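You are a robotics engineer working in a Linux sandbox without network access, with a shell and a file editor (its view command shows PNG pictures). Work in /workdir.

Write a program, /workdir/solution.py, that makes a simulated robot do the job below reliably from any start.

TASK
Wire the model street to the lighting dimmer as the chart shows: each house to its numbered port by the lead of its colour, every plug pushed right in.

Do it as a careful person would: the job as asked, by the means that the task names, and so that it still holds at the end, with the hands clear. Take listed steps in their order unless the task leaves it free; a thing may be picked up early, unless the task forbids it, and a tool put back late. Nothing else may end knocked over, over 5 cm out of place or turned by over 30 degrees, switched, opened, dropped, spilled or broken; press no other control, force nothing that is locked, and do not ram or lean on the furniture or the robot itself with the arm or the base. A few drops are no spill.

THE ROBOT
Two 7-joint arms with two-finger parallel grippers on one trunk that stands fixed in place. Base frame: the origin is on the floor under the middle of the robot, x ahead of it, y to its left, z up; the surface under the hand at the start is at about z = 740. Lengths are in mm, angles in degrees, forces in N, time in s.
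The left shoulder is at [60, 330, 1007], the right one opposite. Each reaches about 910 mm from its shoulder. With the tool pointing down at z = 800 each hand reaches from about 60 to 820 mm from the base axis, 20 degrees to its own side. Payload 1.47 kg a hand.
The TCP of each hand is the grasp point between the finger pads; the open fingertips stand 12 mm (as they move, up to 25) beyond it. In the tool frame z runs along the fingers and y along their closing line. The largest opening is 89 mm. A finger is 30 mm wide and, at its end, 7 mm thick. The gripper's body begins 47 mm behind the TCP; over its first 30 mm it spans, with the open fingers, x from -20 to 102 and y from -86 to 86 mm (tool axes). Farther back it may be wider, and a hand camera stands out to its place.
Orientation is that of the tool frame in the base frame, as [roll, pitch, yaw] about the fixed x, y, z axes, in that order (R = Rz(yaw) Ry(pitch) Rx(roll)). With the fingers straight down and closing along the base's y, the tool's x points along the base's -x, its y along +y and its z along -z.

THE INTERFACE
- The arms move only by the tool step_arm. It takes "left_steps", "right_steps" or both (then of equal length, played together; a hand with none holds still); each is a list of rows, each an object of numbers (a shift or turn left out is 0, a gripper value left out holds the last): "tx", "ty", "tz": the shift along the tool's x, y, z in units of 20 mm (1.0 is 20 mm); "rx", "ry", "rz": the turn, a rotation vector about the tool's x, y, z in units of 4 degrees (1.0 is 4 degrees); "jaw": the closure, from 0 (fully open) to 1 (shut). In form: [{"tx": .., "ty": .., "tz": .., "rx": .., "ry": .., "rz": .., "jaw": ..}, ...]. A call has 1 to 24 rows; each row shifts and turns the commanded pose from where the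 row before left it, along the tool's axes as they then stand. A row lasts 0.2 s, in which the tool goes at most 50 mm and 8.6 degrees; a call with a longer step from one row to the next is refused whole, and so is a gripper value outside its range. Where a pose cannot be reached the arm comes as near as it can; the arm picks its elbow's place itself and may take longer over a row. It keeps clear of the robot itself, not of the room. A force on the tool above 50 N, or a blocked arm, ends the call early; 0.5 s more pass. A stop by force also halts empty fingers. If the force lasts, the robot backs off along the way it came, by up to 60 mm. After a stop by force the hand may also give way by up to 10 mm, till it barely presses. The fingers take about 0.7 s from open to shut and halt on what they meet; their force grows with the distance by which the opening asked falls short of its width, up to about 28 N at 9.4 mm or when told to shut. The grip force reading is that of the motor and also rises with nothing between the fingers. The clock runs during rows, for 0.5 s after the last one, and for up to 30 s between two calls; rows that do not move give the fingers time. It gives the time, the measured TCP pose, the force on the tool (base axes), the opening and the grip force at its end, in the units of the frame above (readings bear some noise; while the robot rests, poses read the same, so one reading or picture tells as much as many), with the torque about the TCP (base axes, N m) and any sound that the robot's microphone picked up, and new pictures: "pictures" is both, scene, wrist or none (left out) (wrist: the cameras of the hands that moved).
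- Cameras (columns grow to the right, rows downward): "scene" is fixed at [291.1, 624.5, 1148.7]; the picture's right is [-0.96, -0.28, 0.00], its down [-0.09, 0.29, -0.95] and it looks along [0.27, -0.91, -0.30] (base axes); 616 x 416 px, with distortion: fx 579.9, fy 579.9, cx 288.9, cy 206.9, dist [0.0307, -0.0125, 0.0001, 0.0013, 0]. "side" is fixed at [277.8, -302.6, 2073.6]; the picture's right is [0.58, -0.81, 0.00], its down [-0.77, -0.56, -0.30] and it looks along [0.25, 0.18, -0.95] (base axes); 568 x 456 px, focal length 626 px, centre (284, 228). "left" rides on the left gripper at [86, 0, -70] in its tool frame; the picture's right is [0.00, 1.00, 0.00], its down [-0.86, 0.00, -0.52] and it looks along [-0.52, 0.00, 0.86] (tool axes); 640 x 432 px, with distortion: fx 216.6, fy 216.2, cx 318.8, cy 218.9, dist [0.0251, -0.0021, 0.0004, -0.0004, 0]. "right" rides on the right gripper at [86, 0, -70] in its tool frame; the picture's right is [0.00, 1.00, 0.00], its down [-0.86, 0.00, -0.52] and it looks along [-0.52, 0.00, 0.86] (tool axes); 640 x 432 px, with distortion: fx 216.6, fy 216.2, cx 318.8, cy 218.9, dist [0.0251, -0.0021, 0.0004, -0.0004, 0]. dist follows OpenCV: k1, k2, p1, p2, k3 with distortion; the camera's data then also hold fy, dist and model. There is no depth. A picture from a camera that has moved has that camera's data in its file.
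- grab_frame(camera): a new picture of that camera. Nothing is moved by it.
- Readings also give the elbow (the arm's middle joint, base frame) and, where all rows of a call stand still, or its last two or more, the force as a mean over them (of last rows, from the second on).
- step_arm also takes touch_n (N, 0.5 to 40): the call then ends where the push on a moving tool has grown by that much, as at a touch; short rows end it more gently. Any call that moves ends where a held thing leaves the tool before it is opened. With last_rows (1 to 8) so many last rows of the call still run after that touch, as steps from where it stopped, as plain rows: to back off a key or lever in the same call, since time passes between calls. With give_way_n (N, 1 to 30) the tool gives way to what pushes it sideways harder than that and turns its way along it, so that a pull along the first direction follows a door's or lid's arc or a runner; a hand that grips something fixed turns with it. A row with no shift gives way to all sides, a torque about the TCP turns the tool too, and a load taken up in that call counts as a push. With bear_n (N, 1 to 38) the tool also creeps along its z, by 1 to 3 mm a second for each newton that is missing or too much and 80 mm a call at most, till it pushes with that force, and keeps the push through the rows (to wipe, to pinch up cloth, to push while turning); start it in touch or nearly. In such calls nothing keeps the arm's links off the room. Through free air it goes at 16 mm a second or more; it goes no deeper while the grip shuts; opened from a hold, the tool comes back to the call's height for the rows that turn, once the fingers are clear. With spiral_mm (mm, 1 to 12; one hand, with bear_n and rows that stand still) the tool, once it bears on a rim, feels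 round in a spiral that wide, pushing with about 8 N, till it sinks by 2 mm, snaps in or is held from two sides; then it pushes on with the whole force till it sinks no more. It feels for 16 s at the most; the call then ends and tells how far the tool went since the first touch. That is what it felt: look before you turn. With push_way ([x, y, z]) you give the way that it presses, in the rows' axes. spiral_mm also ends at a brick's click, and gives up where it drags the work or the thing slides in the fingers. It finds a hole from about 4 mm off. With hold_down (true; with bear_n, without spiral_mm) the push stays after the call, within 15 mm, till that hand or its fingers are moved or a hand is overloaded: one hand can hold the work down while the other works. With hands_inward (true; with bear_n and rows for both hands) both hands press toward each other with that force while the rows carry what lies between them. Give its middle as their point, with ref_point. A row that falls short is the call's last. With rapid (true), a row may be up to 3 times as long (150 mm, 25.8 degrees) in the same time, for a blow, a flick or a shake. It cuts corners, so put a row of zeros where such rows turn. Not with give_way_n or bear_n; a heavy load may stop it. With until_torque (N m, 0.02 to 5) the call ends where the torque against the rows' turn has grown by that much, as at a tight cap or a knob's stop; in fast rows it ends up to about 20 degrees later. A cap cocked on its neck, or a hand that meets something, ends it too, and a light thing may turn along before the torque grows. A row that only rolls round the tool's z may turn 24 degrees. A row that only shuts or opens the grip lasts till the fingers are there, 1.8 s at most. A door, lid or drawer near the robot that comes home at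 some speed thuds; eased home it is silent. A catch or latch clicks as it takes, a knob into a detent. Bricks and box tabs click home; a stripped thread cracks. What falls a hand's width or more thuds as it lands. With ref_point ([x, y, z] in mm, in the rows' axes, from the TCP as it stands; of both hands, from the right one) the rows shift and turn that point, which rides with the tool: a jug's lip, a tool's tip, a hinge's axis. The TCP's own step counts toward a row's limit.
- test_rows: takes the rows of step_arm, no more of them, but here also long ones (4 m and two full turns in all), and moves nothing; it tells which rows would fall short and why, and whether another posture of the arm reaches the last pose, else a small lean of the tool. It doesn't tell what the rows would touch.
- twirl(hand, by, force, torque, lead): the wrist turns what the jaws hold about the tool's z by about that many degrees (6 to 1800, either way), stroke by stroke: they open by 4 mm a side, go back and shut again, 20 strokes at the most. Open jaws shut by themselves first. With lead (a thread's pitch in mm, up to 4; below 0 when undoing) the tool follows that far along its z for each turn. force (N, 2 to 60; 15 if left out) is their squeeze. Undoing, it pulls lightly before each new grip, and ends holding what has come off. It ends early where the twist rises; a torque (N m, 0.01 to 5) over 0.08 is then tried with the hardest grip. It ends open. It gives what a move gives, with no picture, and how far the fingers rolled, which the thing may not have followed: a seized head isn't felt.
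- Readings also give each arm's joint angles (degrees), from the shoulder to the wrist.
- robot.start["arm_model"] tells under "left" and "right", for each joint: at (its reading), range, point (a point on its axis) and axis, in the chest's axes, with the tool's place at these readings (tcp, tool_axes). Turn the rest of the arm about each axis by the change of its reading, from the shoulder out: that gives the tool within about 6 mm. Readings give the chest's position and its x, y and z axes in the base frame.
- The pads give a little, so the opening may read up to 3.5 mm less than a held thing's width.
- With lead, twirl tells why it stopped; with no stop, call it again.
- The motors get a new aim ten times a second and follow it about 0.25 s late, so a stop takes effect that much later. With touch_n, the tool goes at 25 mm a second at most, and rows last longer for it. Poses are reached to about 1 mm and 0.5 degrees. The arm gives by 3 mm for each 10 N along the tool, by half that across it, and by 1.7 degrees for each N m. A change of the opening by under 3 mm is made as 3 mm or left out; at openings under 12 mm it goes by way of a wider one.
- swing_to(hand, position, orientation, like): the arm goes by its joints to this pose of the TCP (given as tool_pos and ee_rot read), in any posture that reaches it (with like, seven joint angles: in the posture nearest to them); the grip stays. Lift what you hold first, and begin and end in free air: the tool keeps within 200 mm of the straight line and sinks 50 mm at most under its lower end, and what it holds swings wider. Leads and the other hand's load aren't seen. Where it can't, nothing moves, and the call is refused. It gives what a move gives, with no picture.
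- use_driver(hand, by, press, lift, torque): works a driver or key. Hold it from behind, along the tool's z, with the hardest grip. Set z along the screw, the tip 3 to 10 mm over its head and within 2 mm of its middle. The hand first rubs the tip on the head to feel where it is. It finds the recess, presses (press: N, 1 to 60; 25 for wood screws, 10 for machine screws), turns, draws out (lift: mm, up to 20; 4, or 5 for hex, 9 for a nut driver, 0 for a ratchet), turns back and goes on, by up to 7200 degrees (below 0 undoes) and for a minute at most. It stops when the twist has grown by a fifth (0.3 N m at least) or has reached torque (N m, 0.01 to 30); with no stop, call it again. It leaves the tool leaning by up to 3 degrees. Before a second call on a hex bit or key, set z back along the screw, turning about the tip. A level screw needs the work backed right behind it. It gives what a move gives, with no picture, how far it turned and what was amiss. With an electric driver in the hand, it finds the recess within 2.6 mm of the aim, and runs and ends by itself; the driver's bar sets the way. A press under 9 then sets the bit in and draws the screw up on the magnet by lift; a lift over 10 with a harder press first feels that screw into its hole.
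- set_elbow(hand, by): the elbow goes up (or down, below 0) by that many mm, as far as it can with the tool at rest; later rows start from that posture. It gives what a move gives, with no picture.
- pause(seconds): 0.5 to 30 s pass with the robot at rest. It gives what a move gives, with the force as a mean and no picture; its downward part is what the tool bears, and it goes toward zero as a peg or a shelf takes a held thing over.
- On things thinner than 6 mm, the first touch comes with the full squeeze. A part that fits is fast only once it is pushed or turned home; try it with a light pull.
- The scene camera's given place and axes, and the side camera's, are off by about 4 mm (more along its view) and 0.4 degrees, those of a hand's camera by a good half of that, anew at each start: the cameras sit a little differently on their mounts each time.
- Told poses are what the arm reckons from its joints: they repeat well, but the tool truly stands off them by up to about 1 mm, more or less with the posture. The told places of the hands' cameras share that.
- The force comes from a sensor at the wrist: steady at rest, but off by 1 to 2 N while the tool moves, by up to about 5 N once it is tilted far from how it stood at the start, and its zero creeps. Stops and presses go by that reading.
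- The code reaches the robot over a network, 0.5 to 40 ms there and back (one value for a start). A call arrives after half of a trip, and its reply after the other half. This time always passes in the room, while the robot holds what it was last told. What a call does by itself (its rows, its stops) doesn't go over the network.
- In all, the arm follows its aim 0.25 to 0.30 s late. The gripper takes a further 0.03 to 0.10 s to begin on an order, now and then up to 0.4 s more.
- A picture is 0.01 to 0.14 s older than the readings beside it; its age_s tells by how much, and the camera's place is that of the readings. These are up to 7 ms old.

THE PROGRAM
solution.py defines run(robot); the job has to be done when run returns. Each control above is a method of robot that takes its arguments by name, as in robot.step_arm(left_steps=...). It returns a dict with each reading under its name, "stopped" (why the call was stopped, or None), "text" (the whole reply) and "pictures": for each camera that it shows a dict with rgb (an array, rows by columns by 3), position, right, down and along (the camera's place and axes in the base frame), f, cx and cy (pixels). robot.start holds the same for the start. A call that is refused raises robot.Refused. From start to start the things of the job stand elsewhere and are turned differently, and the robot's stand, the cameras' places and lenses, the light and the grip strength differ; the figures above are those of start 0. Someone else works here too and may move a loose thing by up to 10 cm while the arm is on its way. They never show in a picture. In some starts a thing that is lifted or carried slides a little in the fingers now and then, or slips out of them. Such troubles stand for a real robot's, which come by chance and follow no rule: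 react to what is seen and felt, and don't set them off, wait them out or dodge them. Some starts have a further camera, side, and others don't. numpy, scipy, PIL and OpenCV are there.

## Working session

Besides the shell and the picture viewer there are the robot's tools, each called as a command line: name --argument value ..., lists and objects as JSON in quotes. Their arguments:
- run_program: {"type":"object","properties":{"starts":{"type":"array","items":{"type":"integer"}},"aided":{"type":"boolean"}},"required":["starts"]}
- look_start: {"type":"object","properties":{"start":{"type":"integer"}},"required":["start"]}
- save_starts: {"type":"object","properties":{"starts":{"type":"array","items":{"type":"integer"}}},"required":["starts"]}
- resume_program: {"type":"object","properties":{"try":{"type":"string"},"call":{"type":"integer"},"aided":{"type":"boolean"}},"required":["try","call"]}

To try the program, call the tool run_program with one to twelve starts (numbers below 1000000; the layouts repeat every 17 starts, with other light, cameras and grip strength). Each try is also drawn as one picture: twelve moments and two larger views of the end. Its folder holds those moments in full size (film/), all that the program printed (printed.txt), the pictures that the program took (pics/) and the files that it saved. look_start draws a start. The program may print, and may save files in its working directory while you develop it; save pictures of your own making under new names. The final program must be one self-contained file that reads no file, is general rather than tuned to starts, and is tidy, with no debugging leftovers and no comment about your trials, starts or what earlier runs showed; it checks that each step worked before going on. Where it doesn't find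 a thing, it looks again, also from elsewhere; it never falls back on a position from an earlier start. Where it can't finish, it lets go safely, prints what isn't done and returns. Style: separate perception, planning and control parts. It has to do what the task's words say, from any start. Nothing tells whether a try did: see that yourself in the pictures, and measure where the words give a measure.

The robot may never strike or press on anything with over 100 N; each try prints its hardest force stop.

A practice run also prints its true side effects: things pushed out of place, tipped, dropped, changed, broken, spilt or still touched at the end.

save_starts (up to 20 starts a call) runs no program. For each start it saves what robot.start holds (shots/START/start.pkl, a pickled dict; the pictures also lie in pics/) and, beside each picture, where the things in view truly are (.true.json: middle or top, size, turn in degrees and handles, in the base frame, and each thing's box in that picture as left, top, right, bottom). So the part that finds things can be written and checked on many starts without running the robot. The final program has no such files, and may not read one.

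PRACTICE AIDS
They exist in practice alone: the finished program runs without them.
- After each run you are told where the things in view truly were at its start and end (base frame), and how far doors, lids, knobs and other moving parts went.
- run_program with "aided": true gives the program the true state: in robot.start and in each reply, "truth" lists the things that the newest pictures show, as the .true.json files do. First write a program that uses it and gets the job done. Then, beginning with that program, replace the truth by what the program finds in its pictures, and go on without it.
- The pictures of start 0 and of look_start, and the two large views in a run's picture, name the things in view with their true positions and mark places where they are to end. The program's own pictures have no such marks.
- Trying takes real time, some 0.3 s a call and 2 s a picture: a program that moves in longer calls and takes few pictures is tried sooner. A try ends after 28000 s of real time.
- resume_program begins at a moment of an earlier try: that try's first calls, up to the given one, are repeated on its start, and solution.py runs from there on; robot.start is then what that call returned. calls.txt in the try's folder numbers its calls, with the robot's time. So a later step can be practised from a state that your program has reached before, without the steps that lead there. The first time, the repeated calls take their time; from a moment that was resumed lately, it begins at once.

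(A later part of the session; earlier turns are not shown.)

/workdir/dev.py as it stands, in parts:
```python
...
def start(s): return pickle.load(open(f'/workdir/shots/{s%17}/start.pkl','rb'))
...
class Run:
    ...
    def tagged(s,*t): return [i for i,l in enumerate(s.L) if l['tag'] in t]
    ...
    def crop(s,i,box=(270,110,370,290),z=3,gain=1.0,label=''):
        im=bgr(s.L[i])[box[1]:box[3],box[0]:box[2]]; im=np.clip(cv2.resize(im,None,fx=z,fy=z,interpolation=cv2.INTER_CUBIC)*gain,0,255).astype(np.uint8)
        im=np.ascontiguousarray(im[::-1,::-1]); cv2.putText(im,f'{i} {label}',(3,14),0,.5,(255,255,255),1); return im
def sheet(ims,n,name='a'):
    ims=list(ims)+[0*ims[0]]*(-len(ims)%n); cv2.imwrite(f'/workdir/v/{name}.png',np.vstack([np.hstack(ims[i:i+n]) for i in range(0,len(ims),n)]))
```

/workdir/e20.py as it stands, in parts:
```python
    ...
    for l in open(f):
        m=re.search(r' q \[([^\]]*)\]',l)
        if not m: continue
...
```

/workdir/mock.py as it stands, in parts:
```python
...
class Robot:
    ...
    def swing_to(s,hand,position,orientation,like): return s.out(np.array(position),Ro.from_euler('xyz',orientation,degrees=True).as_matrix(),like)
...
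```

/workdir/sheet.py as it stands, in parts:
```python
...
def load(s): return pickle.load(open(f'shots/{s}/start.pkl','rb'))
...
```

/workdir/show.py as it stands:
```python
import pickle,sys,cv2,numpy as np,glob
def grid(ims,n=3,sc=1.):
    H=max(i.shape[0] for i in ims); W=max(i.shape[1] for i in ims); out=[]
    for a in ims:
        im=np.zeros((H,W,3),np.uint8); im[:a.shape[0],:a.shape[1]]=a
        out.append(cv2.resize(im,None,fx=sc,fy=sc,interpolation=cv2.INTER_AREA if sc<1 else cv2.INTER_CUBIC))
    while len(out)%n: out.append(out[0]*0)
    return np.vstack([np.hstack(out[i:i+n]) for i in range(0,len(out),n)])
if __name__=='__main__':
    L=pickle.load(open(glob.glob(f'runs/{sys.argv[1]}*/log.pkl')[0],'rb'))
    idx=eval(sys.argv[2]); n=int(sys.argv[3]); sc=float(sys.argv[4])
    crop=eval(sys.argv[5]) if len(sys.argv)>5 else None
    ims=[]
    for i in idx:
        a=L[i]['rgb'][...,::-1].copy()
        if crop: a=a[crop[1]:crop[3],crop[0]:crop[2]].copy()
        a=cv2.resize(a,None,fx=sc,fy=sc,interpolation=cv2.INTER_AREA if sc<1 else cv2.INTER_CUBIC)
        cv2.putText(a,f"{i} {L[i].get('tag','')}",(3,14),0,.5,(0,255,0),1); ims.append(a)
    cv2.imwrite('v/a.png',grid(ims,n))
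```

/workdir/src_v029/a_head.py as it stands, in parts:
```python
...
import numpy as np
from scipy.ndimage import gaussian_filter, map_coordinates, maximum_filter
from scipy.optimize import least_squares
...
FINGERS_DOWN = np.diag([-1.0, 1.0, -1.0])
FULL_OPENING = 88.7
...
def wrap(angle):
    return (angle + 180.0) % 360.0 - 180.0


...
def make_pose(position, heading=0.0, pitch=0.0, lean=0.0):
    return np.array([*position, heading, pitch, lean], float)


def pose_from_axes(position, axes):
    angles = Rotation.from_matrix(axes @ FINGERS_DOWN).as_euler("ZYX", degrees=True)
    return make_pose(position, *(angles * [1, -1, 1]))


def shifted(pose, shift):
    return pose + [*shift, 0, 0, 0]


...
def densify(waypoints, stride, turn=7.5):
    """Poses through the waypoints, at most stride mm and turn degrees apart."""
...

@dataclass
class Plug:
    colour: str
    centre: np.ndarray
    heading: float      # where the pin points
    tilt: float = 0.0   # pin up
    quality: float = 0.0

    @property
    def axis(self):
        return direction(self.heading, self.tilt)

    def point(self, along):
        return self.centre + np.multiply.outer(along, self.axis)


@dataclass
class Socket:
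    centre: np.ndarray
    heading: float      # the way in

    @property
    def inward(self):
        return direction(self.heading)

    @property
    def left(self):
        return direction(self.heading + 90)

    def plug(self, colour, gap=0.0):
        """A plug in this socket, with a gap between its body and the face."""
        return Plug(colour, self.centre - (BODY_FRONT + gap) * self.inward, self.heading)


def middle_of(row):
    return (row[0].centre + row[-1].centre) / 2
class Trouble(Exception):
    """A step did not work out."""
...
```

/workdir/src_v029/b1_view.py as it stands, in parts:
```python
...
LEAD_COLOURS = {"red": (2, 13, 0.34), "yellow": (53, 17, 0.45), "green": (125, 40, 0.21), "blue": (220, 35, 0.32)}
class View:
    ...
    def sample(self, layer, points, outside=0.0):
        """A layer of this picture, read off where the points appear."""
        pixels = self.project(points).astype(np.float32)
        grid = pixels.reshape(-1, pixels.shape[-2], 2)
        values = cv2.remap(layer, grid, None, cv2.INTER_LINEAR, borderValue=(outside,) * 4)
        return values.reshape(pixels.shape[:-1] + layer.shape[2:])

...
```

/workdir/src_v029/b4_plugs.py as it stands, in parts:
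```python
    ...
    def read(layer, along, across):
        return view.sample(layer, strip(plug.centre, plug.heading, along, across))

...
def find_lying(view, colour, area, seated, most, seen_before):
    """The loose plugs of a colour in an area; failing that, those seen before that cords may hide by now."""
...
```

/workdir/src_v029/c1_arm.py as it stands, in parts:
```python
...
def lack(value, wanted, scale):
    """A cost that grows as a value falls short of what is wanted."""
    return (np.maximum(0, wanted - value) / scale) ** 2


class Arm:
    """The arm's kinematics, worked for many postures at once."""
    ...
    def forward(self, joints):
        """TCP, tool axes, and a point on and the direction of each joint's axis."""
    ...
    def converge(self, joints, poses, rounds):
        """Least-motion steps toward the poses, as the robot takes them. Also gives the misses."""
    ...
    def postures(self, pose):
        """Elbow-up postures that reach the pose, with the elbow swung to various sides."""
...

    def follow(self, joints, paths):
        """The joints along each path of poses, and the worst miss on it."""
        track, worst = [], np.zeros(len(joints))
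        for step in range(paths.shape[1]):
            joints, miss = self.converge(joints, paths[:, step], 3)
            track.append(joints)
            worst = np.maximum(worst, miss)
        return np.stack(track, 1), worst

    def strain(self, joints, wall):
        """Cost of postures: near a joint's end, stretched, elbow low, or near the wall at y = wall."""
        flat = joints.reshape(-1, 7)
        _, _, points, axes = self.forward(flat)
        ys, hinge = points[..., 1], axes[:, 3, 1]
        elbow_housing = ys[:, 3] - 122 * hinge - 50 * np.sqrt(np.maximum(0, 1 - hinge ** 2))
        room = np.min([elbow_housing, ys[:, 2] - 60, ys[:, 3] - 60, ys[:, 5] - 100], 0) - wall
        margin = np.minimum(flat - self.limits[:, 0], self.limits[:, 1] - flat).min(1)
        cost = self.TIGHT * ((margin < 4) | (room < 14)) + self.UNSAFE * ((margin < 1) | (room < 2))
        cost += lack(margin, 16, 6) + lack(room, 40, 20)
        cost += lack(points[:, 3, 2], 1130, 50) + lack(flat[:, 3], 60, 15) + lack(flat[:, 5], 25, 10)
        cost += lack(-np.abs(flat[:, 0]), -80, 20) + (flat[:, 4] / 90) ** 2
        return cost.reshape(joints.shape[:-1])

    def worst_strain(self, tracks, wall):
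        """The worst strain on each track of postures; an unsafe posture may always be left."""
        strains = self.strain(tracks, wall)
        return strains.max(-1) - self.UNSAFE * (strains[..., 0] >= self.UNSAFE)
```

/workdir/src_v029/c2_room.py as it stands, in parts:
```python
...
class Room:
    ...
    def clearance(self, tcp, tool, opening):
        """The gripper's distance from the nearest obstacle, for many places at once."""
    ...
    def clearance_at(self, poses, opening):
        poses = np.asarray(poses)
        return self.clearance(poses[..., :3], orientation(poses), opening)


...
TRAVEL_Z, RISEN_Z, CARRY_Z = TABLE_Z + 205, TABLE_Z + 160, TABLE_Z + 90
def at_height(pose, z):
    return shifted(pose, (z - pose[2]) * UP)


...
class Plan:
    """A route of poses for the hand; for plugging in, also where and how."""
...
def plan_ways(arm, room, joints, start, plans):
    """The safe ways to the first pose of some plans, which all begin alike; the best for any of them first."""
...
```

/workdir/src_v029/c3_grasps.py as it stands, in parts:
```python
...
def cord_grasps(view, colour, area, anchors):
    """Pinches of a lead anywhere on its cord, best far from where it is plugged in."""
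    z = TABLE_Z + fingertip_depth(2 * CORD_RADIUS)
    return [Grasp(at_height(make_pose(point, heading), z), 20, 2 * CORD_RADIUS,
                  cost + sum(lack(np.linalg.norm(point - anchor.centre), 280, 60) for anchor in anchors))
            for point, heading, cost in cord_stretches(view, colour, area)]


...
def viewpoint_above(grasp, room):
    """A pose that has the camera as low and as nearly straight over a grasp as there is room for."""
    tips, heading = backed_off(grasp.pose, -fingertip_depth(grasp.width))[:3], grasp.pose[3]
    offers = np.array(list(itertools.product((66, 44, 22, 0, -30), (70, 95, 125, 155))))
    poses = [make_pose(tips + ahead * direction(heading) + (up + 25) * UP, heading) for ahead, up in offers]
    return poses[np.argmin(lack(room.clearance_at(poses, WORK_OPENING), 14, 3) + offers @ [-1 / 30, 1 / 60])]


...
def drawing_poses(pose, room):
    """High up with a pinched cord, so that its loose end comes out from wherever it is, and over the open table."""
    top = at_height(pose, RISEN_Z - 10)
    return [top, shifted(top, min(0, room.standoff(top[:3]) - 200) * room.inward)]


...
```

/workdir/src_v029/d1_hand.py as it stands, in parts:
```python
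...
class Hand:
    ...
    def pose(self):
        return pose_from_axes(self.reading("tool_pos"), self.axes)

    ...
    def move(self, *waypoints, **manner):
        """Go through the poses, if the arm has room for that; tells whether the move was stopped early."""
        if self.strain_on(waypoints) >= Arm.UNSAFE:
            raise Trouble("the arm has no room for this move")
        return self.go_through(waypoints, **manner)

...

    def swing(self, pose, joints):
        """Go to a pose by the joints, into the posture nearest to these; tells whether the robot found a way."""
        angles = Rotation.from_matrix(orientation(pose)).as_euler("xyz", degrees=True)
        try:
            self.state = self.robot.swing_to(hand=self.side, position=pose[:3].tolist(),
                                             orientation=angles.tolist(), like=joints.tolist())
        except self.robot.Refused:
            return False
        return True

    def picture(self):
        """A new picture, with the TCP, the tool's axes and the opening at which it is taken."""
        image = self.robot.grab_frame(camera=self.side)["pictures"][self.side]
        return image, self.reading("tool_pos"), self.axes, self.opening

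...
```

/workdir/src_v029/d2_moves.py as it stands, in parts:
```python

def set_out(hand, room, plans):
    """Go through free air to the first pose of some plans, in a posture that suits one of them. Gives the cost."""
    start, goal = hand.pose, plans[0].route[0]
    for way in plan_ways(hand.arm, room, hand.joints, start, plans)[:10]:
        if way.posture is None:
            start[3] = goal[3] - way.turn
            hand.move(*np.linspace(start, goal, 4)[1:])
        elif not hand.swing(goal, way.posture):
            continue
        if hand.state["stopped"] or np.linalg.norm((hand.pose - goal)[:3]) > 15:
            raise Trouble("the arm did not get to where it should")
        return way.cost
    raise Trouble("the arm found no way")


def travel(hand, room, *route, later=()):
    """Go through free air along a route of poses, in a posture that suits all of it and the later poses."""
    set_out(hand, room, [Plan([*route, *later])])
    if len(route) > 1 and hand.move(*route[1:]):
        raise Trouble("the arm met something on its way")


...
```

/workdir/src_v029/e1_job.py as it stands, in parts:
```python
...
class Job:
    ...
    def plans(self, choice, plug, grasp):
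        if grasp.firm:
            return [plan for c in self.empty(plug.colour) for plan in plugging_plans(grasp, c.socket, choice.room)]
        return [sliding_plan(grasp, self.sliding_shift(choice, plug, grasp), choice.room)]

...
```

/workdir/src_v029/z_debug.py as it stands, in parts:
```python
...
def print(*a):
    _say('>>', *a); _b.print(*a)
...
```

View /workdir/v/a.png

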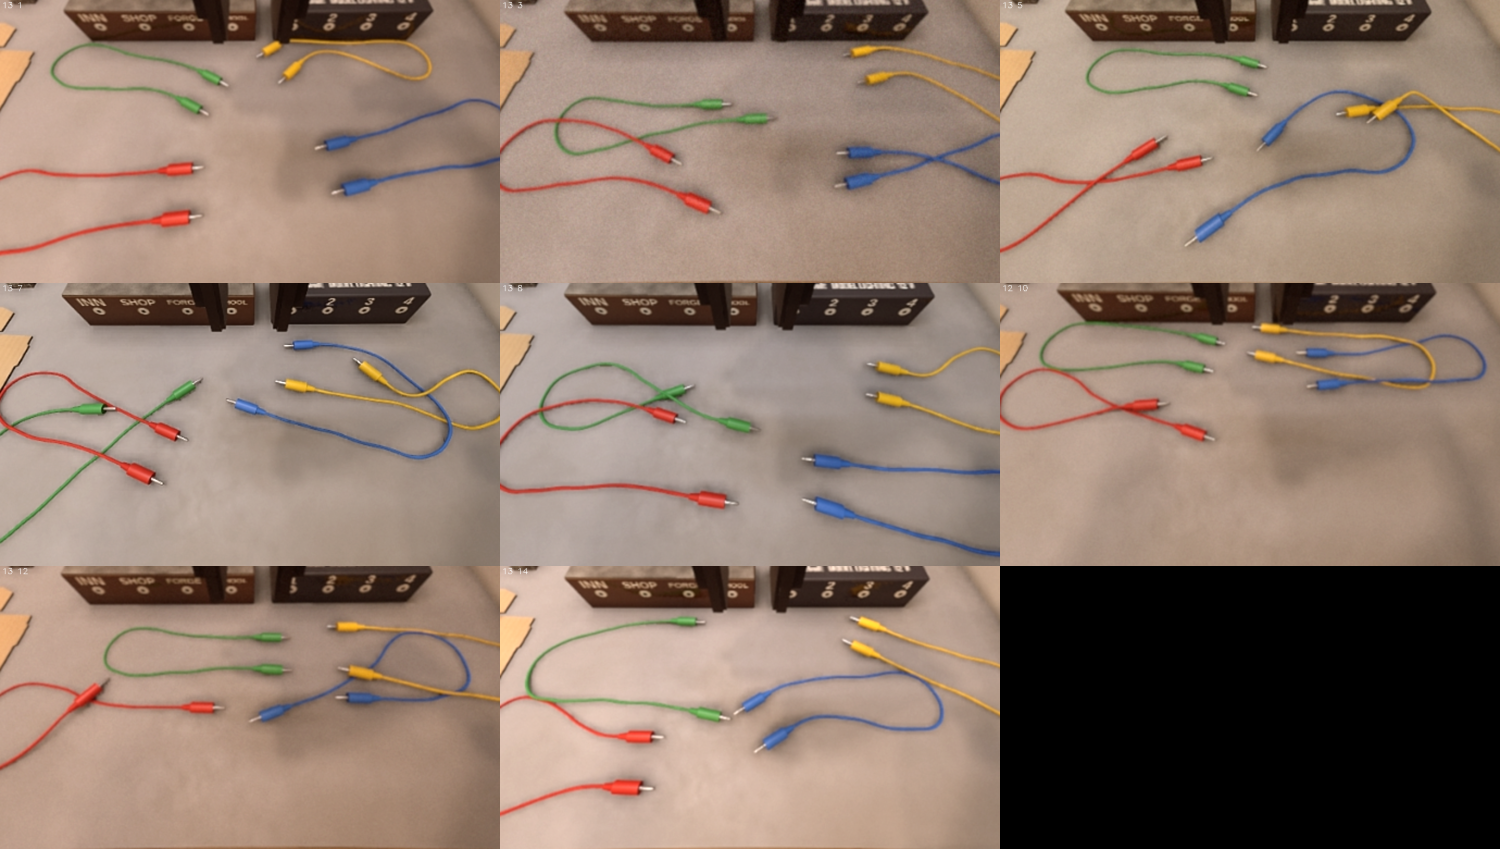

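```bash
cd /workdir && grep -n -B8 -A5 -m1 -E "leant|blocked" runs/030_start10/trace.txt | sed -E "s/, /,/g" | cut -c1-330; python3 - <<'E'
from dev import *
R=Run('030',14); I=R.tagged('look_closely'); print(I[-4:])
sheet([R.crop(i,(220,60,420,260),3,1.2) for i in I[-3:-1]],2)
E
```

```text
48-   . grip 92.8 [387.3,-16.7,765.8,-104.6,-0.3,-0.2] F [0,0,0] g 27.9 op 2.4 q [21,19,22,132,-13,31,-22]  
49-# grip True
50-   . _wire 98.9 [467.0,34.1,777.8,-96.2,0.3,-0.1] F [0,0,0] g 27.6 op 2.4 q [22,32,21,110,-16,42,-31]  
51->> SCR red [79.7,51.2,0.0]
52-   . _wire 99.8 [467.0,34.1,777.8,-96.2,0.3,-0.1] F [0,0,0] g 0.0 op 24.5 q [22,32,21,110,-16,42,-31]  
53-   . go_up 105.3 [467.5,34.9,899.7,-96.2,0.3,-0.1] F [0,0,0] g 0.1 op 24.5 q [20,20,25,104,-10,58,-35]  
54-   . travel 109.2 [440.8,-142.7,949.4,-0.2,0.2,0.1] F [0,0,0] g 0.1 op 24.5 q [3,-8,22,128,4,59,-156]  
55-   pic 11 survey
56:   SWING go_above 112.3 [440.6,-383.5,898.7,-61.0,-22.8,-9.1] F [0,0,0] g 0.1 op 24.5 q [44,12,-60,120,19,79,-147]  the arm was blocked; the commanded pose is now the measured ['the right forearm leant on something,up to 14 N']
57->> SCR failed Trouble('the arm did not get to where it should')
58-   . _wire 113.1 [440.5,-383.6,898.7,-60.9,-22.8,-9.1] F [0,0,0] g 0.0 op 24.5 q [44,12,-60,120,19,79,-147]  ['the right forearm leant on something,up to 5 N']
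59->> SCR done 113.1
60-   . wire 113.9 [440.5,-383.6,898.7,-60.9,-22.8,-9.1] F [0,0,0] g 0.1 op 24.5 q [44,12,-60,120,19,79,-147]  ['the right forearm leant on something,up to 5 N']
61-   SWING travel 116.4 [441.5,-141.0,949.9,-0.1,-0.1,-0.3] F [0,0,0] g 0.1 op 24.5 q [134,20,-113,127,20,63,-170]  ['the right forearm leant on something,up to 6 N']
[34, 37, 40, 42]
```

View /workdir/v/a.png

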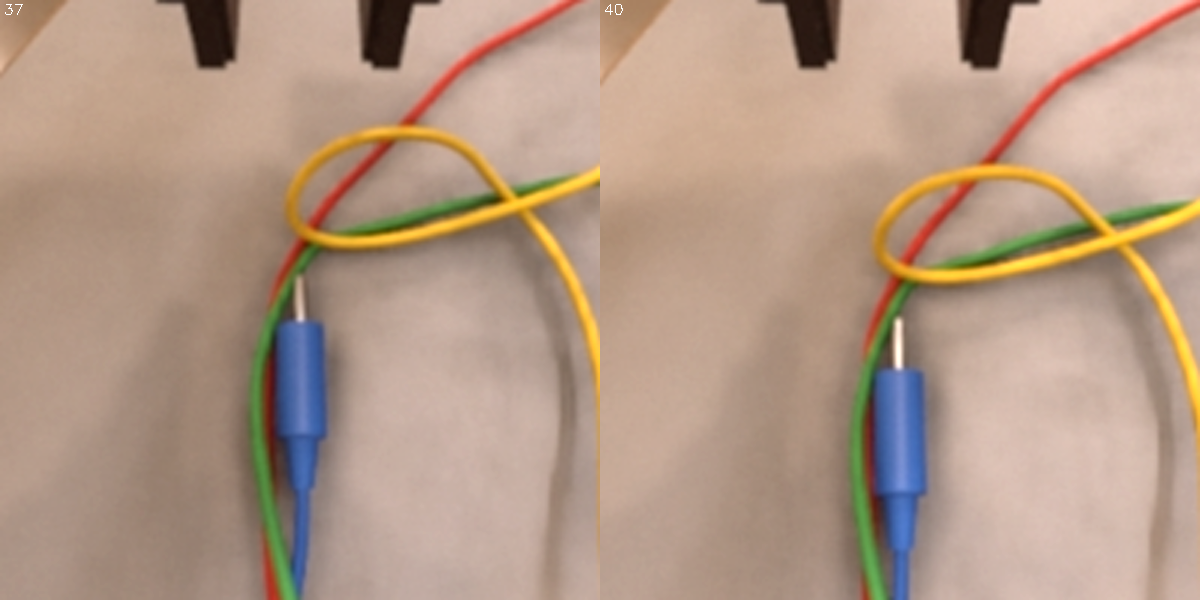

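```bash
cd /workdir && cat > e25.py <<'E'
from dev import *
s=start(10); R=Run('030',10); arm=Arm(s,'right'); print('wall',R.room.wall)
def info(q):
    tcp,tool,points,axes=arm.forward(np.array([q],float)); ys=points[0,:,1]; h=axes[0,3,1]
    return np.round(tcp[0]), 'pts y',np.round(ys-R.room.wall), 'housing',round(ys[3]-122*h-50*np.sqrt(1-h*h)-R.room.wall), 'grip',round(float(R.room.clearance(tcp,tool,FULL_OPENING)[0])), 'z',np.round(points[0,:,2]), 'x',np.round(points[0,:,0]), round(float(arm.strain(np.array([q],float),R.room.wall)[0]))
q0=np.array([3,-8,22,128,4,59,-156.]); qb=np.array([44,12,-60,120,19,79,-147.])
print(info(qb))
for t in (0.5,1,1.5,2,2.5,3): print(t,np.round(q0+t*(qb-q0)),info(q0+t*(qb-q0))[:7])
E
python3 e25.py; grep -h -E "leant|blocked" runs/0*/trace.txt | grep -oE "^ +[.A-Z]+ [a-z_]+|q \[[^]]*\]|the right [a-z ]+ leant[^']*" | paste - - - | sort | uniq | head -20
```

```text
wall -495.3394470006169
(array([ 439., -377.,  896.]), 'pts y', array([166., 166., 208., 193.,  83.,  83.,  80.]), 'housing', 62, 'grip', 6, 'z', array([1007., 1007., 1294., 1288., 1151., 1151., 1032.]), 'x', array([ 60.,  60., 104., 154., 458., 458., 489.]), 1108)
0.5 [  24.    2.  -19.  124.   12.   69. -152.] (array([ 453., -259.,  905.]), 'pts y', array([166., 166., 170., 174., 198., 198., 213.]), 'housing', 48, 'grip', 104)
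1 [  44.   12.  -60.  120.   19.   79. -147.] (array([ 439., -377.,  896.]), 'pts y', array([166., 166., 208., 193.,  83.,  83.,  80.]), 'housing', 62, 'grip', 6)
1.5 [  64.   22. -101.  116.   26.   89. -142.] (array([ 419., -471.,  975.]), 'pts y', array([166., 166., 265., 234.,   8.,   8., -17.]), 'housing', 110, 'grip', -79)
2 [  85.   32. -142.  112.   34.   99. -138.] (array([ 376., -506., 1130.]), 'pts y', array([166., 166., 320., 283.,   3.,   3., -41.]), 'housing', 183, 'grip', -103)
2.5 [ 106.   42. -183.  108.   42.  109. -134.] (array([ 262., -483., 1296.]), 'pts y', array([166., 166., 354., 316.,  41.,  41., -12.]), 'housing', 240, 'grip', -77)
3 [ 126.   52. -224.  104.   49.  119. -129.] (array([  61., -467., 1373.]), 'pts y', array([166., 166., 352., 312.,  38.,  38.,  -7.]), 'housing', 253, 'grip', -78)
   . rise	q [-26, 21, 28, 124, -31, 41, -155]	the right forearm leant on something, up to 44 N
   . rise	q [-99, 8, 101, 125, -12, 57, -171]	the right forearm leant on something, up to 21 N
   . step	q [-20, 20, 30, 126, -16, 38, -159]	   . step
   . step	q [11, 36, 29, 102, -22, 48, -130]	   . step
   . step	q [13, 16, -11, 129, -12, 36, -168]	   . rise
   SWING travel	q [-22, -10, 46, 127, 8, 60, -161]	the right forearm leant on something, up to 10 N
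q [-16, 20, 26, 126, -14, 38, -160]	   . step	q [-18, 20, 28, 126, -15, 38, -159]
q [-18, 20, 28, 126, -15, 38, -159]	   . rise	q [68, -11, -52, 146, -15, 42, 174]
q [-31, 17, 33, 129, -32, 40, -154]	the right forearm leant on something, up to 30 N	   . rise
q [-32, 17, 34, 129, -30, 39, -155]	the right forearm leant on something, up to 34 N	   . rise
q [-35, 4, 38, 126, -15, 52, -168]	the right forearm leant on something, up to 13 N	   . step
q [11, 30, 21, 110, -15, 43, -140]	   . step	q [8, 30, 25, 110, -18, 44, -138]
the right forearm leant on something, up to 14 N	   . _wire	q [44, 12, -60, 120, 19, 79, -147]
the right forearm leant on something, up to 16 N	   SWING travel	q [108, 72, -111, 122, 79, 57, 157]
the right forearm leant on something, up to 5 N	   . wire	q [44, 12, -60, 120, 19, 79, -147]
the right forearm leant on something, up to 5 N	   SWING travel	q [134, 20, -113, 127, 20, 63, -170]
the right forearm leant on something, up to 6 N		
the right forearm leant on something, up to 6 N	   SWING go_above	q [44, 12, -60, 120, 19, 79, -147]
the right forearm leant on something, up to 73 N	   . read_wiring	q [36, -16, -29, 148, -30, 21, -149]
```

```bash
cd /workdir && cat > e26.py <<'E'
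from dev import *
import random
s=start(10); R=Run('030',10); arm=Arm(s,'right'); room=R.room
print([ (i,l['tag']) for i,l in enumerate(R.L[:13])])
s2=pickle.load(open('shots/10/start.pkl','rb'))
rng=random.Random(int(s2['right_tool_pos'][0]*10)); cols=rng.sample(list(LEAD_COLOURS),4); print(cols)
q0=np.array([3,-8,22,128,4,59,-156.]); qb=np.array([44,12,-60,120,19,79,-147.])
view=R.view(11); colour=cols[3]
plugs=find_lying(view,colour,room.area,[],2,[]); gs=cord_grasps(view,colour,room.area,[])
for g in gs: g.cost+=0.03*min([np.linalg.norm(g.pose[:3]-p.centre) for p in plugs]+[200])
st=make_pose([440.8,-142.7,949.4],0)
seen=[]
for g in sorted(gs,key=lambda g:g.cost)[:40]:
    if any(np.abs(g.pose-p).max()<10 for p in seen): continue
    seen.append(g.pose)
    vp=viewpoint_above(g,room); plan=Plan([at_height(vp,TRAVEL_Z),vp,g.pose,*drawing_poses(g.pose,room)])
    w=plan_ways(arm,room,q0,st,[plan])
    print(np.round(plan.route[0]),round(g.cost,1),[(round(x.cost,1),None if x.posture is None else np.round(x.posture).astype(int).tolist()) for x in w[:2]])
E
python3 e26.py
```

```text
[(0, 'find_sockets'), (1, 'find_sockets'), (2, 'read_wiring'), (3, 'read_wiring'), (4, 'read_wiring'), (5, 'survey'), (6, '_wire'), (7, 'survey'), (8, '_wire'), (9, 'survey'), (10, '_wire'), (11, 'survey'), (12, 'survey')]
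['yellow', 'green', 'red', 'blue']
[ 517. -324.  945.  -90.    0.    0.] 2.9 [(np.float64(0.5), None), (np.float64(1.5), [-11, -1, 12, 122, 0, 59, -90])]
[ 517. -312.  945.  -90.    0.    0.] 4.0 [(np.float64(0.4), None), (np.float64(1.5), [-10, -1, 13, 122, 0, 59, -88])]
[ 517. -336.  945.  -90.    0.    0.] 4.1 [(np.float64(0.5), None), (np.float64(1.6), [-1, -1, 0, 122, 0, 59, -91])]
[ 517. -348.  945.  -90.    0.    0.] 4.8 [(np.float64(0.7), None), (np.float64(1.5), [-2, -1, -1, 122, 0, 59, -92])]
[ 534. -361.  945.  -75.    0.    0.] 5.2 [(np.float64(0.7), None), (np.float64(1.5), [-4, 2, 1, 118, 0, 60, -109])]
[ 537. -373.  945.  -75.    0.    0.] 5.4 [(np.float64(1.1), None), (np.float64(1.8), [-5, 3, 0, 117, 0, 60, -110])]
[ 517. -300.  945.  -90.    0.    0.] 6.2 [(np.float64(0.4), None), (np.float64(1.5), [-9, -1, 13, 122, 0, 59, -87])]
[ 478. -418.  945.  -90.    0.    0.] 6.4 [(np.float64(3.5), [78, 45, -105, 125, 45, 76, -137]), (np.float64(5.8), [86, 29, -107, 126, 30, 66, -126])]
```

```bash
cd /workdir && cat > e27.py <<'E'
from dev import *
s=start(10); R=Run('030',10); arm=Arm(s,'right'); room=R.room
q0=np.array([3,-8,22,128,4,59,-156.]); qb=np.array([44,12,-60,120,19,79,-147.])
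def info(q):
    tcp,tool,points,axes=arm.forward(np.array([q],float)); ys=points[0,:,1]
    return np.round(pose_from_axes(tcp[0],tool[0])), 'wrist',round(ys[5]-room.wall)
for q1 in ([78,45,-105,125,45,76,-137],):
    for t in np.linspace(0,1,9): q=q0+t*(np.array(q1)-q0); print(np.round(q),info(q))
# which goal postures lie on the ray through the blocked posture?
for goal in ([478,-418,945,-90],[517,-348,945,-90],[537,-373,945,-75]):
    P=arm.postures(make_pose(goal[:3],goal[3])); d=(P-q0); t=(d@(qb-q0))/(d*d).sum(1); r=np.linalg.norm(q0+t[:,None]*d-qb,axis=1); k=r.argmin(); print(goal,np.round(P[k]),round(t[k],2),round(r[k],1))
E
python3 e27.py; python3 e20.py 2>&1 | head -8
```

```text
[   3.   -8.   22.  128.    4.   59. -156.] (array([ 443., -143.,  951.,   -1.,    0.,    1.]), 'wrist', 321)
[  12.   -1.    6.  128.    9.   61. -154.] (array([ 442., -172.,  908.,  -13.,  -10.,    3.]), 'wrist', 283)
[  22.    5.  -10.  127.   14.   63. -151.] (array([ 437., -205.,  866.,  -25.,  -19.,    1.]), 'wrist', 247)
[  31.   12.  -26.  127.   19.   65. -149.] (array([ 429., -242.,  830.,  -39.,  -24.,   -5.]), 'wrist', 213)
[  40.   18.  -42.  126.   24.   68. -146.] (array([ 424., -285.,  808.,  -53.,  -24.,  -12.]), 'wrist', 181)
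[  50.   25.  -57.  126.   30.   70. -144.] (array([ 426., -330.,  805.,  -66.,  -20.,  -16.]), 'wrist', 152)
[  59.   32.  -73.  126.   35.   72. -142.] (array([ 437., -371.,  825.,  -76.,  -13.,  -16.]), 'wrist', 131)
[  69.   38.  -89.  125.   40.   74. -139.] (array([ 455., -402.,  871.,  -84.,   -6.,  -11.]), 'wrist', 124)
[  78.   45. -105.  125.   45.   76. -137.] (array([ 476., -415.,  941.,  -90.,   -1.,   -1.]), 'wrist', 133)
[478, -418, 945, -90] [  78.   45. -105.  125.   45.   76. -137.] 0.58 20.3
[517, -348, 945, -90] [  80.   46. -100.  118.   47.   77. -127.] 0.58 22.9
[537, -373, 945, -75] [  73.   28.  -89.  116.   31.   67. -133.] 0.68 19.5
Traceback (most recent call last):
  File "/workdir/e20.py", line 10, in <module>
    w=plan_way(arm,R.room,q,st,[[goal]])[0]; print(w, stray(arm,q,w.posture))
      ^^^^^^^^
NameError: name 'plan_way' is not defined. Did you mean: 'plan_ways'?
```

```bash
cd /workdir && ls runs/030_start10/ ; sed -n 1,60p runs/030_start10/calls.txt | cut -c1-260 | sed -n 44,56p
```

```text
calls.txt
film
film.png
job.pkl
log.pkl
pics
printed.txt
solution.py
trace.txt
44 98.9 s step_arm
45 99.8 s step_arm
46 105.3 s step_arm
47 109.2 s step_arm
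48 109.2 s grab_frame
49 112.3 s swing_to
50 113.1 s step_arm
51 113.9 s step_arm
52 116.4 s swing_to
53 116.4 s grab_frame
54 122.4 s swing_to
55 123.9 s step_arm
56 123.9 s grab_frame
```

```bash
cd /workdir && cat > e28.py <<'E'
from dev import *
import re
arm=Arm(start(0),'right')
def stray(q0,q1):
    tr=np.linspace(q0,q1,21); tcp=arm.forward(tr)[0]; a,b=tcp[0],tcp[-1]
    t=np.clip((tcp-a)@(b-a)/((b-a)@(b-a)+1e-9),0,1); return np.linalg.norm(tcp-a-t[:,None]*(b-a),axis=1).max(), min(a[2],b[2])-tcp[:,2].min()
out=[]; tags=[]
for f in sorted(sum([glob.glob(f'runs/{r}_*/trace.txt') for r in sys.argv[1:]],[])):
    prev=None; wall=pickle.load(open(f.replace('trace.txt','job.pkl'),'rb'))['wall']
    for l in open(f):
        m=re.search(r' q \[([^\]]*)\]',l)
        if not m: continue
        qq=np.array([float(x) for x in m.group(1).split(',')]); t=float(l.split()[2])
        if 'SWING' in l and prev is not None:
            ys=arm.forward(np.array([prev,qq]))[0][:,1]-wall
            out.append((*stray(prev,qq),np.abs(qq-prev).max(),t-pt,*ys)); tags.append(l.split()[1])
        prev,pt=qq,t
out=np.array(out); print(len(out)); print(np.percentile(out,[50,75,90,97,100],axis=0))
bad=(out[:,0]>200)|(out[:,1]>50); print('bad',bad.sum(), {t:(int(np.sum(bad&(np.array(tags)==t))),tags.count(t)) for t in set(tags)})
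print('sink hist',np.histogram(out[:,1],[-1,10,30,40,50,70,100,150,400])[0],'stray',np.histogram(out[:,0],[0,50,100,150,200,250,300,900])[0])
print('bad: nearest end to wall',np.histogram(out[bad][:,4:].min(1),[0,100,150,200,250,300,400,900])[0])
E
python3 e28.py 025 027 029 030
```

```text
459
[[ 33.1   8.2 245.    6.2 354.7 348.9]
 [114.   94.4 291.5   7.  361.3 357.6]
 [148.3 134.8 317.    7.9 473.1 382.3]
 [254.6 231.1 320.    9.2 503.9 417.3]
 [309.8 275.7 331.   10.5 568.9 541.8]]
bad 167 {'go_above': (55, 223), 'travel': (112, 236)}
sink hist [236  29  16  11  18  45  67  37] stray [270  61  82  21   8  15   2]
bad: nearest end to wall [ 3  1  8 63 35 57  0]
```

```bash
cd /workdir && cat >> e28.py <<'E'
T=np.array(tags)=='travel'
for name,m in (('ok',T&~bad&(out[:,1]<40)),('bad',T&bad)):
    A=np.c_[out[m,2],np.ones(m.sum())]; c=np.linalg.lstsq(A,out[m,3],rcond=None)[0]; r=out[m,3]-A@c
    print(name,m.sum(),np.round(c*[100,1],2),np.round(np.percentile(r,[0,10,50,90,100]),2))
import matplotlib; 
E
sed -i '$ d' e28.py; python3 e28.py 025 027 029 030 | tail -2; python3 - <<'E'
import sys; sys.argv=['x','025','027','029','030']
import io,contextlib
with contextlib.redirect_stdout(io.StringIO()): exec(open('/workdir/e28.py').read())
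im=np.full((500,800,3),255,np.uint8)
for o,b,t in zip(out,bad,T):
    if t: cv2.circle(im,(int(o[2]*2.3),500-int(o[3]*45)),3,(0,0,255) if b else (0,140,0),-1)
cv2.imwrite('/workdir/v/a.png',im)
E
```

```text
ok 119 [1.9 1.2] [-0.4 -0.3 -0.1  0.5  4.1]
bad 112 [1.9 1.1] [-0.3 -0.2 -0.1  0.7  1.7]
```

View /workdir/v/a.png

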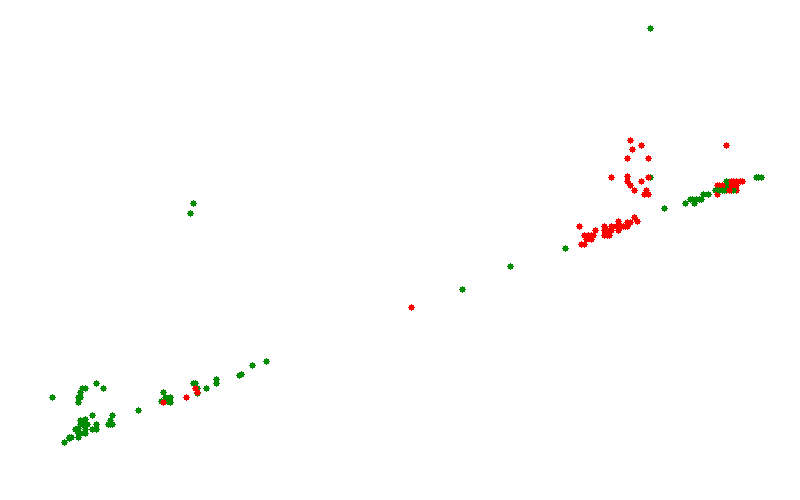

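```bash
cd /workdir && python3 - <<'E'
p='src/a_head.py'; s=open(p).read()
old=s[s.index("def pose_from_axes"):s.index("def shifted")]
new='''def pose_from_axes(position, axes):
    angles = Rotation.from_matrix(axes @ FINGERS_DOWN).as_euler("ZYX", degrees=True)
    return np.concatenate([position, angles * [1, -1, 1]], -1)


'''
s=s.replace(old,new); open(p,'w').write(s)

p='src/c1_arm.py'; s=open(p).read()
old=s[s.index("    def follow(self"):s.index("    def strain(self")]
new=old+'''    def poses(self, joints):
        return pose_from_axes(*self.forward(joints)[:2])

    def swing_stops(self, joints, postures, hops):
        """The joints at the stops of a swing into each posture, set so that the tool keeps to the straight line."""
        rough = np.linspace(joints, postures, hops + 1, axis=1)
        poses = self.poses(rough.reshape(-1, 7)).reshape(-1, hops + 1, 6)
        line = np.linspace(poses[:, 0], poses[:, -1], hops + 1, axis=1)
        line[..., 3] = poses[..., 3]
        return self.converge(rough.reshape(-1, 7), line.reshape(-1, 6), 8)[0].reshape(rough.shape)

'''
s=s.replace(old,new); open(p,'w').write(s)

p='src/c2_room.py'; s=open(p).read()
old=s[s.index("@dataclass\nclass Way:"):]
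new='''@dataclass
class Way:
    number: int
    cost: float
    turn: float         # to the route's first pose in a straight move, turning by this much,
    stops: np.ndarray   # or, if this is not None, by swings through these postures


def plan_ways(arm, room, joints, start, plans):
    """The safe ways to the first pose of some plans, which all begin alike; the best for any of them first."""
    first, hops, steps = plans[0].route[0], 3, 16
    short = wrap(first[3] - start[3])
    turns = np.array([short, short - np.copysign(360, short)])
    straight = np.array([np.linspace(make_pose(start[:3], first[3] - turn, *start[4:]), first, steps) for turn in turns])
    tracks, misses = arm.follow(np.tile(joints, (2, 1)), straight)
    postures = arm.postures(first)
    if len(postures):
        stops = arm.swing_stops(joints, postures, hops)
        tracks = np.vstack([tracks, interp1d(np.arange(hops + 1), stops, axis=1)(np.linspace(0, hops, steps))])
    tcp, tool = arm.forward(tracks[:, 2::2].reshape(-1, 7))[:2]
    clearance = room.clearance(tcp, tool, FULL_OPENING).reshape(len(tracks), -1).min(1)
    least = min(0, room.clearance_at(start, FULL_OPENING) - 5)  # a tight place may always be left
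    sinking = min(start[2], first[2]) - tcp[:, 2].reshape(len(tracks), -1).min(1)
    safe = (arm.worst_strain(tracks, room.wall) < Arm.UNSAFE) & (clearance > least)

    def onward(plan):
        path = densify(plan.route, stride=70, turn=20)
        track, missed = arm.follow(tracks[:, -1], np.tile(path, (len(tracks), 1, 1)))
        return plan.cost + arm.strain(track, room.wall).max(1) + (missed / 4) ** 2

    costs = 0.4 * arm.strain(tracks[:, 2:], room.wall).max(1) + lack(clearance, 15, 4) + lack(-sinking, -25, 8)
    costs += np.min([*map(onward, plans)], 0)
    costs += np.concatenate([np.abs(turns) / 300 + (misses / 4) ** 2, 1.2 + np.abs(postures - joints).max(1) / 300])
    return [Way(i, costs[i], turns[i % 2], stops[i - 2, 1:] if i >= 2 else None) for i in costs.argsort() if safe[i]]
'''
s=s.replace(old,new); open(p,'w').write(s)

p='src/a_head.py'; s=open(p).read()
s=s.replace("from scipy.ndimage import","from scipy.interpolate import interp1d\nfrom scipy.ndimage import"); open(p,'w').write(s)

p='src/d1_hand.py'; s=open(p).read()
old=s[s.index("    def swing(self"):s.index("    def picture(self")]
new='''    def swing(self, goal, stops):
        """Go to a pose by the joints, through these postures; tells whether the robot found a way."""
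        for pose, joints in zip([*self.arm.poses(stops[:-1]), goal], stops):
            angles = Rotation.from_matrix(orientation(pose)).as_euler("xyz", degrees=True)
            try:
                self.state = self.robot.swing_to(hand=self.side, position=pose[:3].tolist(),
                                                 orientation=angles.tolist(), like=joints.tolist())
            except self.robot.Refused:
                return False
            if self.state["stopped"]:
                break
        return True

'''
s=s.replace(old,new); open(p,'w').write(s)

p='src/d2_moves.py'; s=open(p).read()
old=s[s.index("def set_out"):s.index("def travel")]
new='''def set_out(hand, room, plans):
    """Go through free air to the first pose of some plans, in a posture that suits one of them. Gives the cost."""
    goal, refused = plans[0].route[0], []
    while len(refused) < 10:
        start = hand.pose
        ways = [way for way in plan_ways(hand.arm, room, hand.joints, start, plans) if way.number not in refused]
        if not ways:
            break
        if ways[0].stops is None:
            start[3] = goal[3] - ways[0].turn
            hand.move(*np.linspace(start, goal, 4)[1:])
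        elif not hand.swing(goal, ways[0].stops):
            refused.append(ways[0].number)
            continue
        if hand.state["stopped"] or np.linalg.norm((hand.pose - goal)[:3]) > 15:
            raise Trouble("the arm did not get to where it should")
        return ways[0].cost
    raise Trouble("the arm found no way")


'''
s=s.replace(old,new); open(p,'w').write(s)
E
./mk.sh; cat > e29.py <<'E'
from dev import *
import re
arm=Arm(start(0),'right')
def stray(q0,q1):
    tr=np.linspace(q0,q1,21); tcp=arm.forward(tr)[0]; a,b=tcp[0],tcp[-1]
    t=np.clip((tcp-a)@(b-a)/((b-a)@(b-a)+1e-9),0,1); return np.linalg.norm(tcp-a-t[:,None]*(b-a),axis=1).max(), min(a[2],b[2])-tcp[:,2].min()
out=[]
for f in sorted(sum([glob.glob(f'runs/{r}_*/trace.txt') for r in sys.argv[1:]],[])):
    prev=None; wall=pickle.load(open(f.replace('trace.txt','job.pkl'),'rb'))['wall']
    for l in open(f):
        m=re.search(r' q \[([^\]]*)\]',l)
        if not m: continue
        qq=np.array([float(x) for x in m.group(1).split(',')]); t=float(l.split()[2])
        if 'SWING' in l and prev is not None and np.abs(qq-prev).max()>3:
            st=arm.swing_stops(prev,qq[None],3)[0]
            r=np.max([stray(a,b) for a,b in zip(st,st[1:])],0)
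            tr=interp1d(range(4),st,axis=0)(np.linspace(0,3,16))
            out.append((*stray(prev,qq),*r,np.abs(st-np.linspace(prev,qq,4)).max(),arm.strain(np.linspace(prev,qq,16),wall)[2:].max(),arm.strain(tr,wall)[2:].max()))
        prev,pt=qq,t
out=np.array(out); print(len(out)); print(np.percentile(out,[50,75,90,97,100],axis=0)); print(out[np.argsort(-out[:,-1])[:10]]); print((out[:,-1]>100).sum(),(out[:,-1]>1000).sum(), (out[:,-2]>100).sum())
E
python3 e29.py 025 027 029 030
```

```text
459
[[  33.1    8.2    6.2    1.6    8.9    0.1    0.1]
 [ 114.    94.4   24.5   16.    27.     0.4    0.5]
 [ 148.3  134.8   68.2   50.1   56.2    0.7    2.1]
 [ 254.6  231.1   75.9   70.2   78.6    1.7    5.1]
 [ 309.8  275.7  130.2   95.7  103.  1108.2 1122.2]]
[[ 142.   119.    82.    66.4   49.6    0.6 1122.2]
 [ 127.3  104.5   76.1   59.5   46.9    0.2 1119. ]
 [ 130.4  106.7   65.6   50.6   47.1    0.3 1116.2]
 [ 170.3    0.   130.2    7.4   78.6    0.4 1113.9]
 [  86.6   63.8   26.8   13.5   38.7    0.1 1112.7]
 [  22.5    5.4    7.     1.     8.8 1108.2 1108.2]
 [  83.2   62.    23.7   12.5   34.1    0.1 1106. ]
 [ 152.3  145.6   49.2   42.4   41.6    0.2 1105.6]
 [  25.4    0.    41.4    2.6   93.9    0.2 1104.8]
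 [ 170.5  151.    83.    76.8   35.7    0.5  102.8]]
10 9 1
```

```bash
cd /workdir && python3 - <<'E'
import sys; sys.argv=['x','029']
from dev import *
import re
arm=Arm(start(0),'right'); print(arm.limits.T)
def stray(q0,q1):
    tr=np.linspace(q0,q1,21); tcp=arm.forward(tr)[0]; a,b=tcp[0],tcp[-1]
    t=np.clip((tcp-a)@(b-a)/((b-a)@(b-a)+1e-9),0,1); return round(np.linalg.norm(tcp-a-t[:,None]*(b-a),axis=1).max()), round(min(a[2],b[2])-tcp[:,2].min())
for f in ['runs/029_start105/trace.txt','runs/029_start146/trace.txt']:
    prev=None
    for l in open(f):
        m=re.search(r' q \[([^\]]*)\]',l)
        if not m: continue
        qq=np.array([float(x) for x in m.group(1).split(',')])
        if 'SWING' in l and prev is not None and np.abs(qq-prev).max()>3: print(l.split()[1],prev.astype(int),qq.astype(int),stray(prev,qq),np.round(arm.poses(np.array([prev,qq]))[:,:4]).astype(int).tolist())
        prev=qq
E
```

```text
[[-175. -116. -175.   -3. -175.  -95. -175.]
 [ 175.  118.  175.  181.  175.  178.  175.]]
travel [-67 -50  86 134  69  39 157] [  25   17    7  107  -30   35 -126] (170, 0) [[536, -157, 913, 0], [615, -32, 950, -1]]
travel [  27   18    6  106  -29   36 -127] [ 90  38 -90 125  60  38 147] (118, 116) [[611, -22, 945, 0], [609, -277, 945, -1]]
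travel [ 91  46 -88 107  58  36 164] [   7   10   16  108   -3   62 -156] (126, 106) [[677, -145, 1047, 0], [540, -136, 950, 0]]
go_above [   7   10   16  108   -3   62 -156] [ 40  36 -51  84  29  74 155] (36, 34) [[540, -136, 950, 0], [658, -295, 945, 11]]
go_above [  31   10  -10  108    2   62 -160] [ 70  38 -72  97  37  74  68] (50, 45) [[541, -139, 948, 0], [594, -194, 942, 102]]
travel [ 73  52 -80  99  53  75 162] [  -5   11   29  108   -6   62 -154] (124, 103) [[604, -192, 902, 0], [541, -136, 950, 0]]
travel [   3   43   44   77  -31   70 -131] [   5   10   18  108   -3   62 -156] (5, 0) [[602, 12, 908, 0], [540, -136, 951, 0]]
go_above [  -9   11   32  108   -7   62 -153] [  9   8   6 112  -1  61 -78] (3, 0) [[546, -147, 952, -1], [544, -203, 938, -87]]
go_above [   0   10   23  108   -4   62 -156] [ 30  -7 -11 128  -2  58  98] (3, 0) [[542, -139, 954, 1], [468, -194, 948, 102]]
travel [ 22  18 -25 107  22  58 166] [  -5   11   28  108   -5   63 -154] (14, 1) [[600, -298, 904, 0], [539, -143, 948, -1]]
go_above [  -5   11   28  108   -5   63 -154] [  9 -16  10 137   3  59  95] (3, 0) [[539, -143, 948, -1], [417, -203, 945, 102]]
go_above [ -13   12   38  108   -8   62 -152] [ 11 -13   6 134   2  59 -51] (5, 2) [[540, -133, 950, 0], [436, -211, 947, -113]]
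travel [  13   56   30   48  -25   82 -130] [   9   32   -5   82    3   65 -161] (10, 1) [[678, -30, 900, -15], [682, -272, 915, -15]]
travel [  -2    4   41  125  -36   34 -115] [ 108   65 -110  142   79   60  137] (297, 261) [[508, -21, 945, 0], [512, -268, 947, 0]]
travel [ 108   65 -110  142   78   60  138] [ -17  -11   38  130  -24   21 -138] (265, 239) [[510, -271, 946, -1], [578, -139, 1046, 1]]
go_above [  -4   -8   29  128    5   60 -157] [ 45   7 -23 113   3  61 -53] (7, 0) [[438, -143, 946, -1], [517, -137, 944, -106]]
go_above [  -7   -9   33  128    5   60 -158] [103  30 -84 112  32  68 104] (83, 79) [[436, -138, 950, 1], [488, -83, 944, 83]]
travel [ 98  42 -92 123  47  66 163] [   1   -8   24  128    4   60 -156] (124, 100) [[502, -195, 898, 0], [439, -145, 948, -1]]
go_above [   1   -8   24  128    4   60 -156] [ 22  -2   4 123   0  59 -47] (2, 0) [[439, -145, 948, -1], [466, -132, 945, -107]]
go_above [  10   -8   16  128    2   59 -155] [ 24  -6  -3 127   0  59 106] (1, 0) [[442, -140, 952, 0], [462, -175, 947, 95]]
go_above [ -28  -12   52  128   11   60 -162] [ 17 -20  19 140   7  60 -39] (1, 0) [[439, -140, 947, 0], [347, -112, 942, -110]]
go_above [ -9   4  27 124  -2  52 147] [ 28   9 -12 110   2  61 156] (2, 0) [[505, -188, 902, 52], [550, -184, 945, 39]]
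travel [ 29   4 -12 124   0  52 159] [  15  -16   14  136    5   60 -154] (9, 0) [[507, -195, 900, 38], [389, -138, 949, 0]]
travel [ 11  -3  15 131   1  51  68] [  16  -16   13  136    4   60 -154] (2, 0) [[450, -138, 906, 137], [391, -141, 949, 0]]
go_above [   9  -17   19  136    6   60 -155] [ 86  35 -85 110  37  71 130] (86, 81) [[393, -144, 952, -1], [544, -203, 944, 38]]
travel [ 104   35 -104  134   39   62  118] [ -18  -10   43  128    8   60 -159] (130, 107) [[463, -284, 900, 38], [437, -138, 948, -1]]
go_above [ -18  -10   43  128    8   60 -159] [ 89  27 -88 116  30  66 142] (83, 80) [[437, -138, 948, -1], [531, -243, 943, 26]]
```

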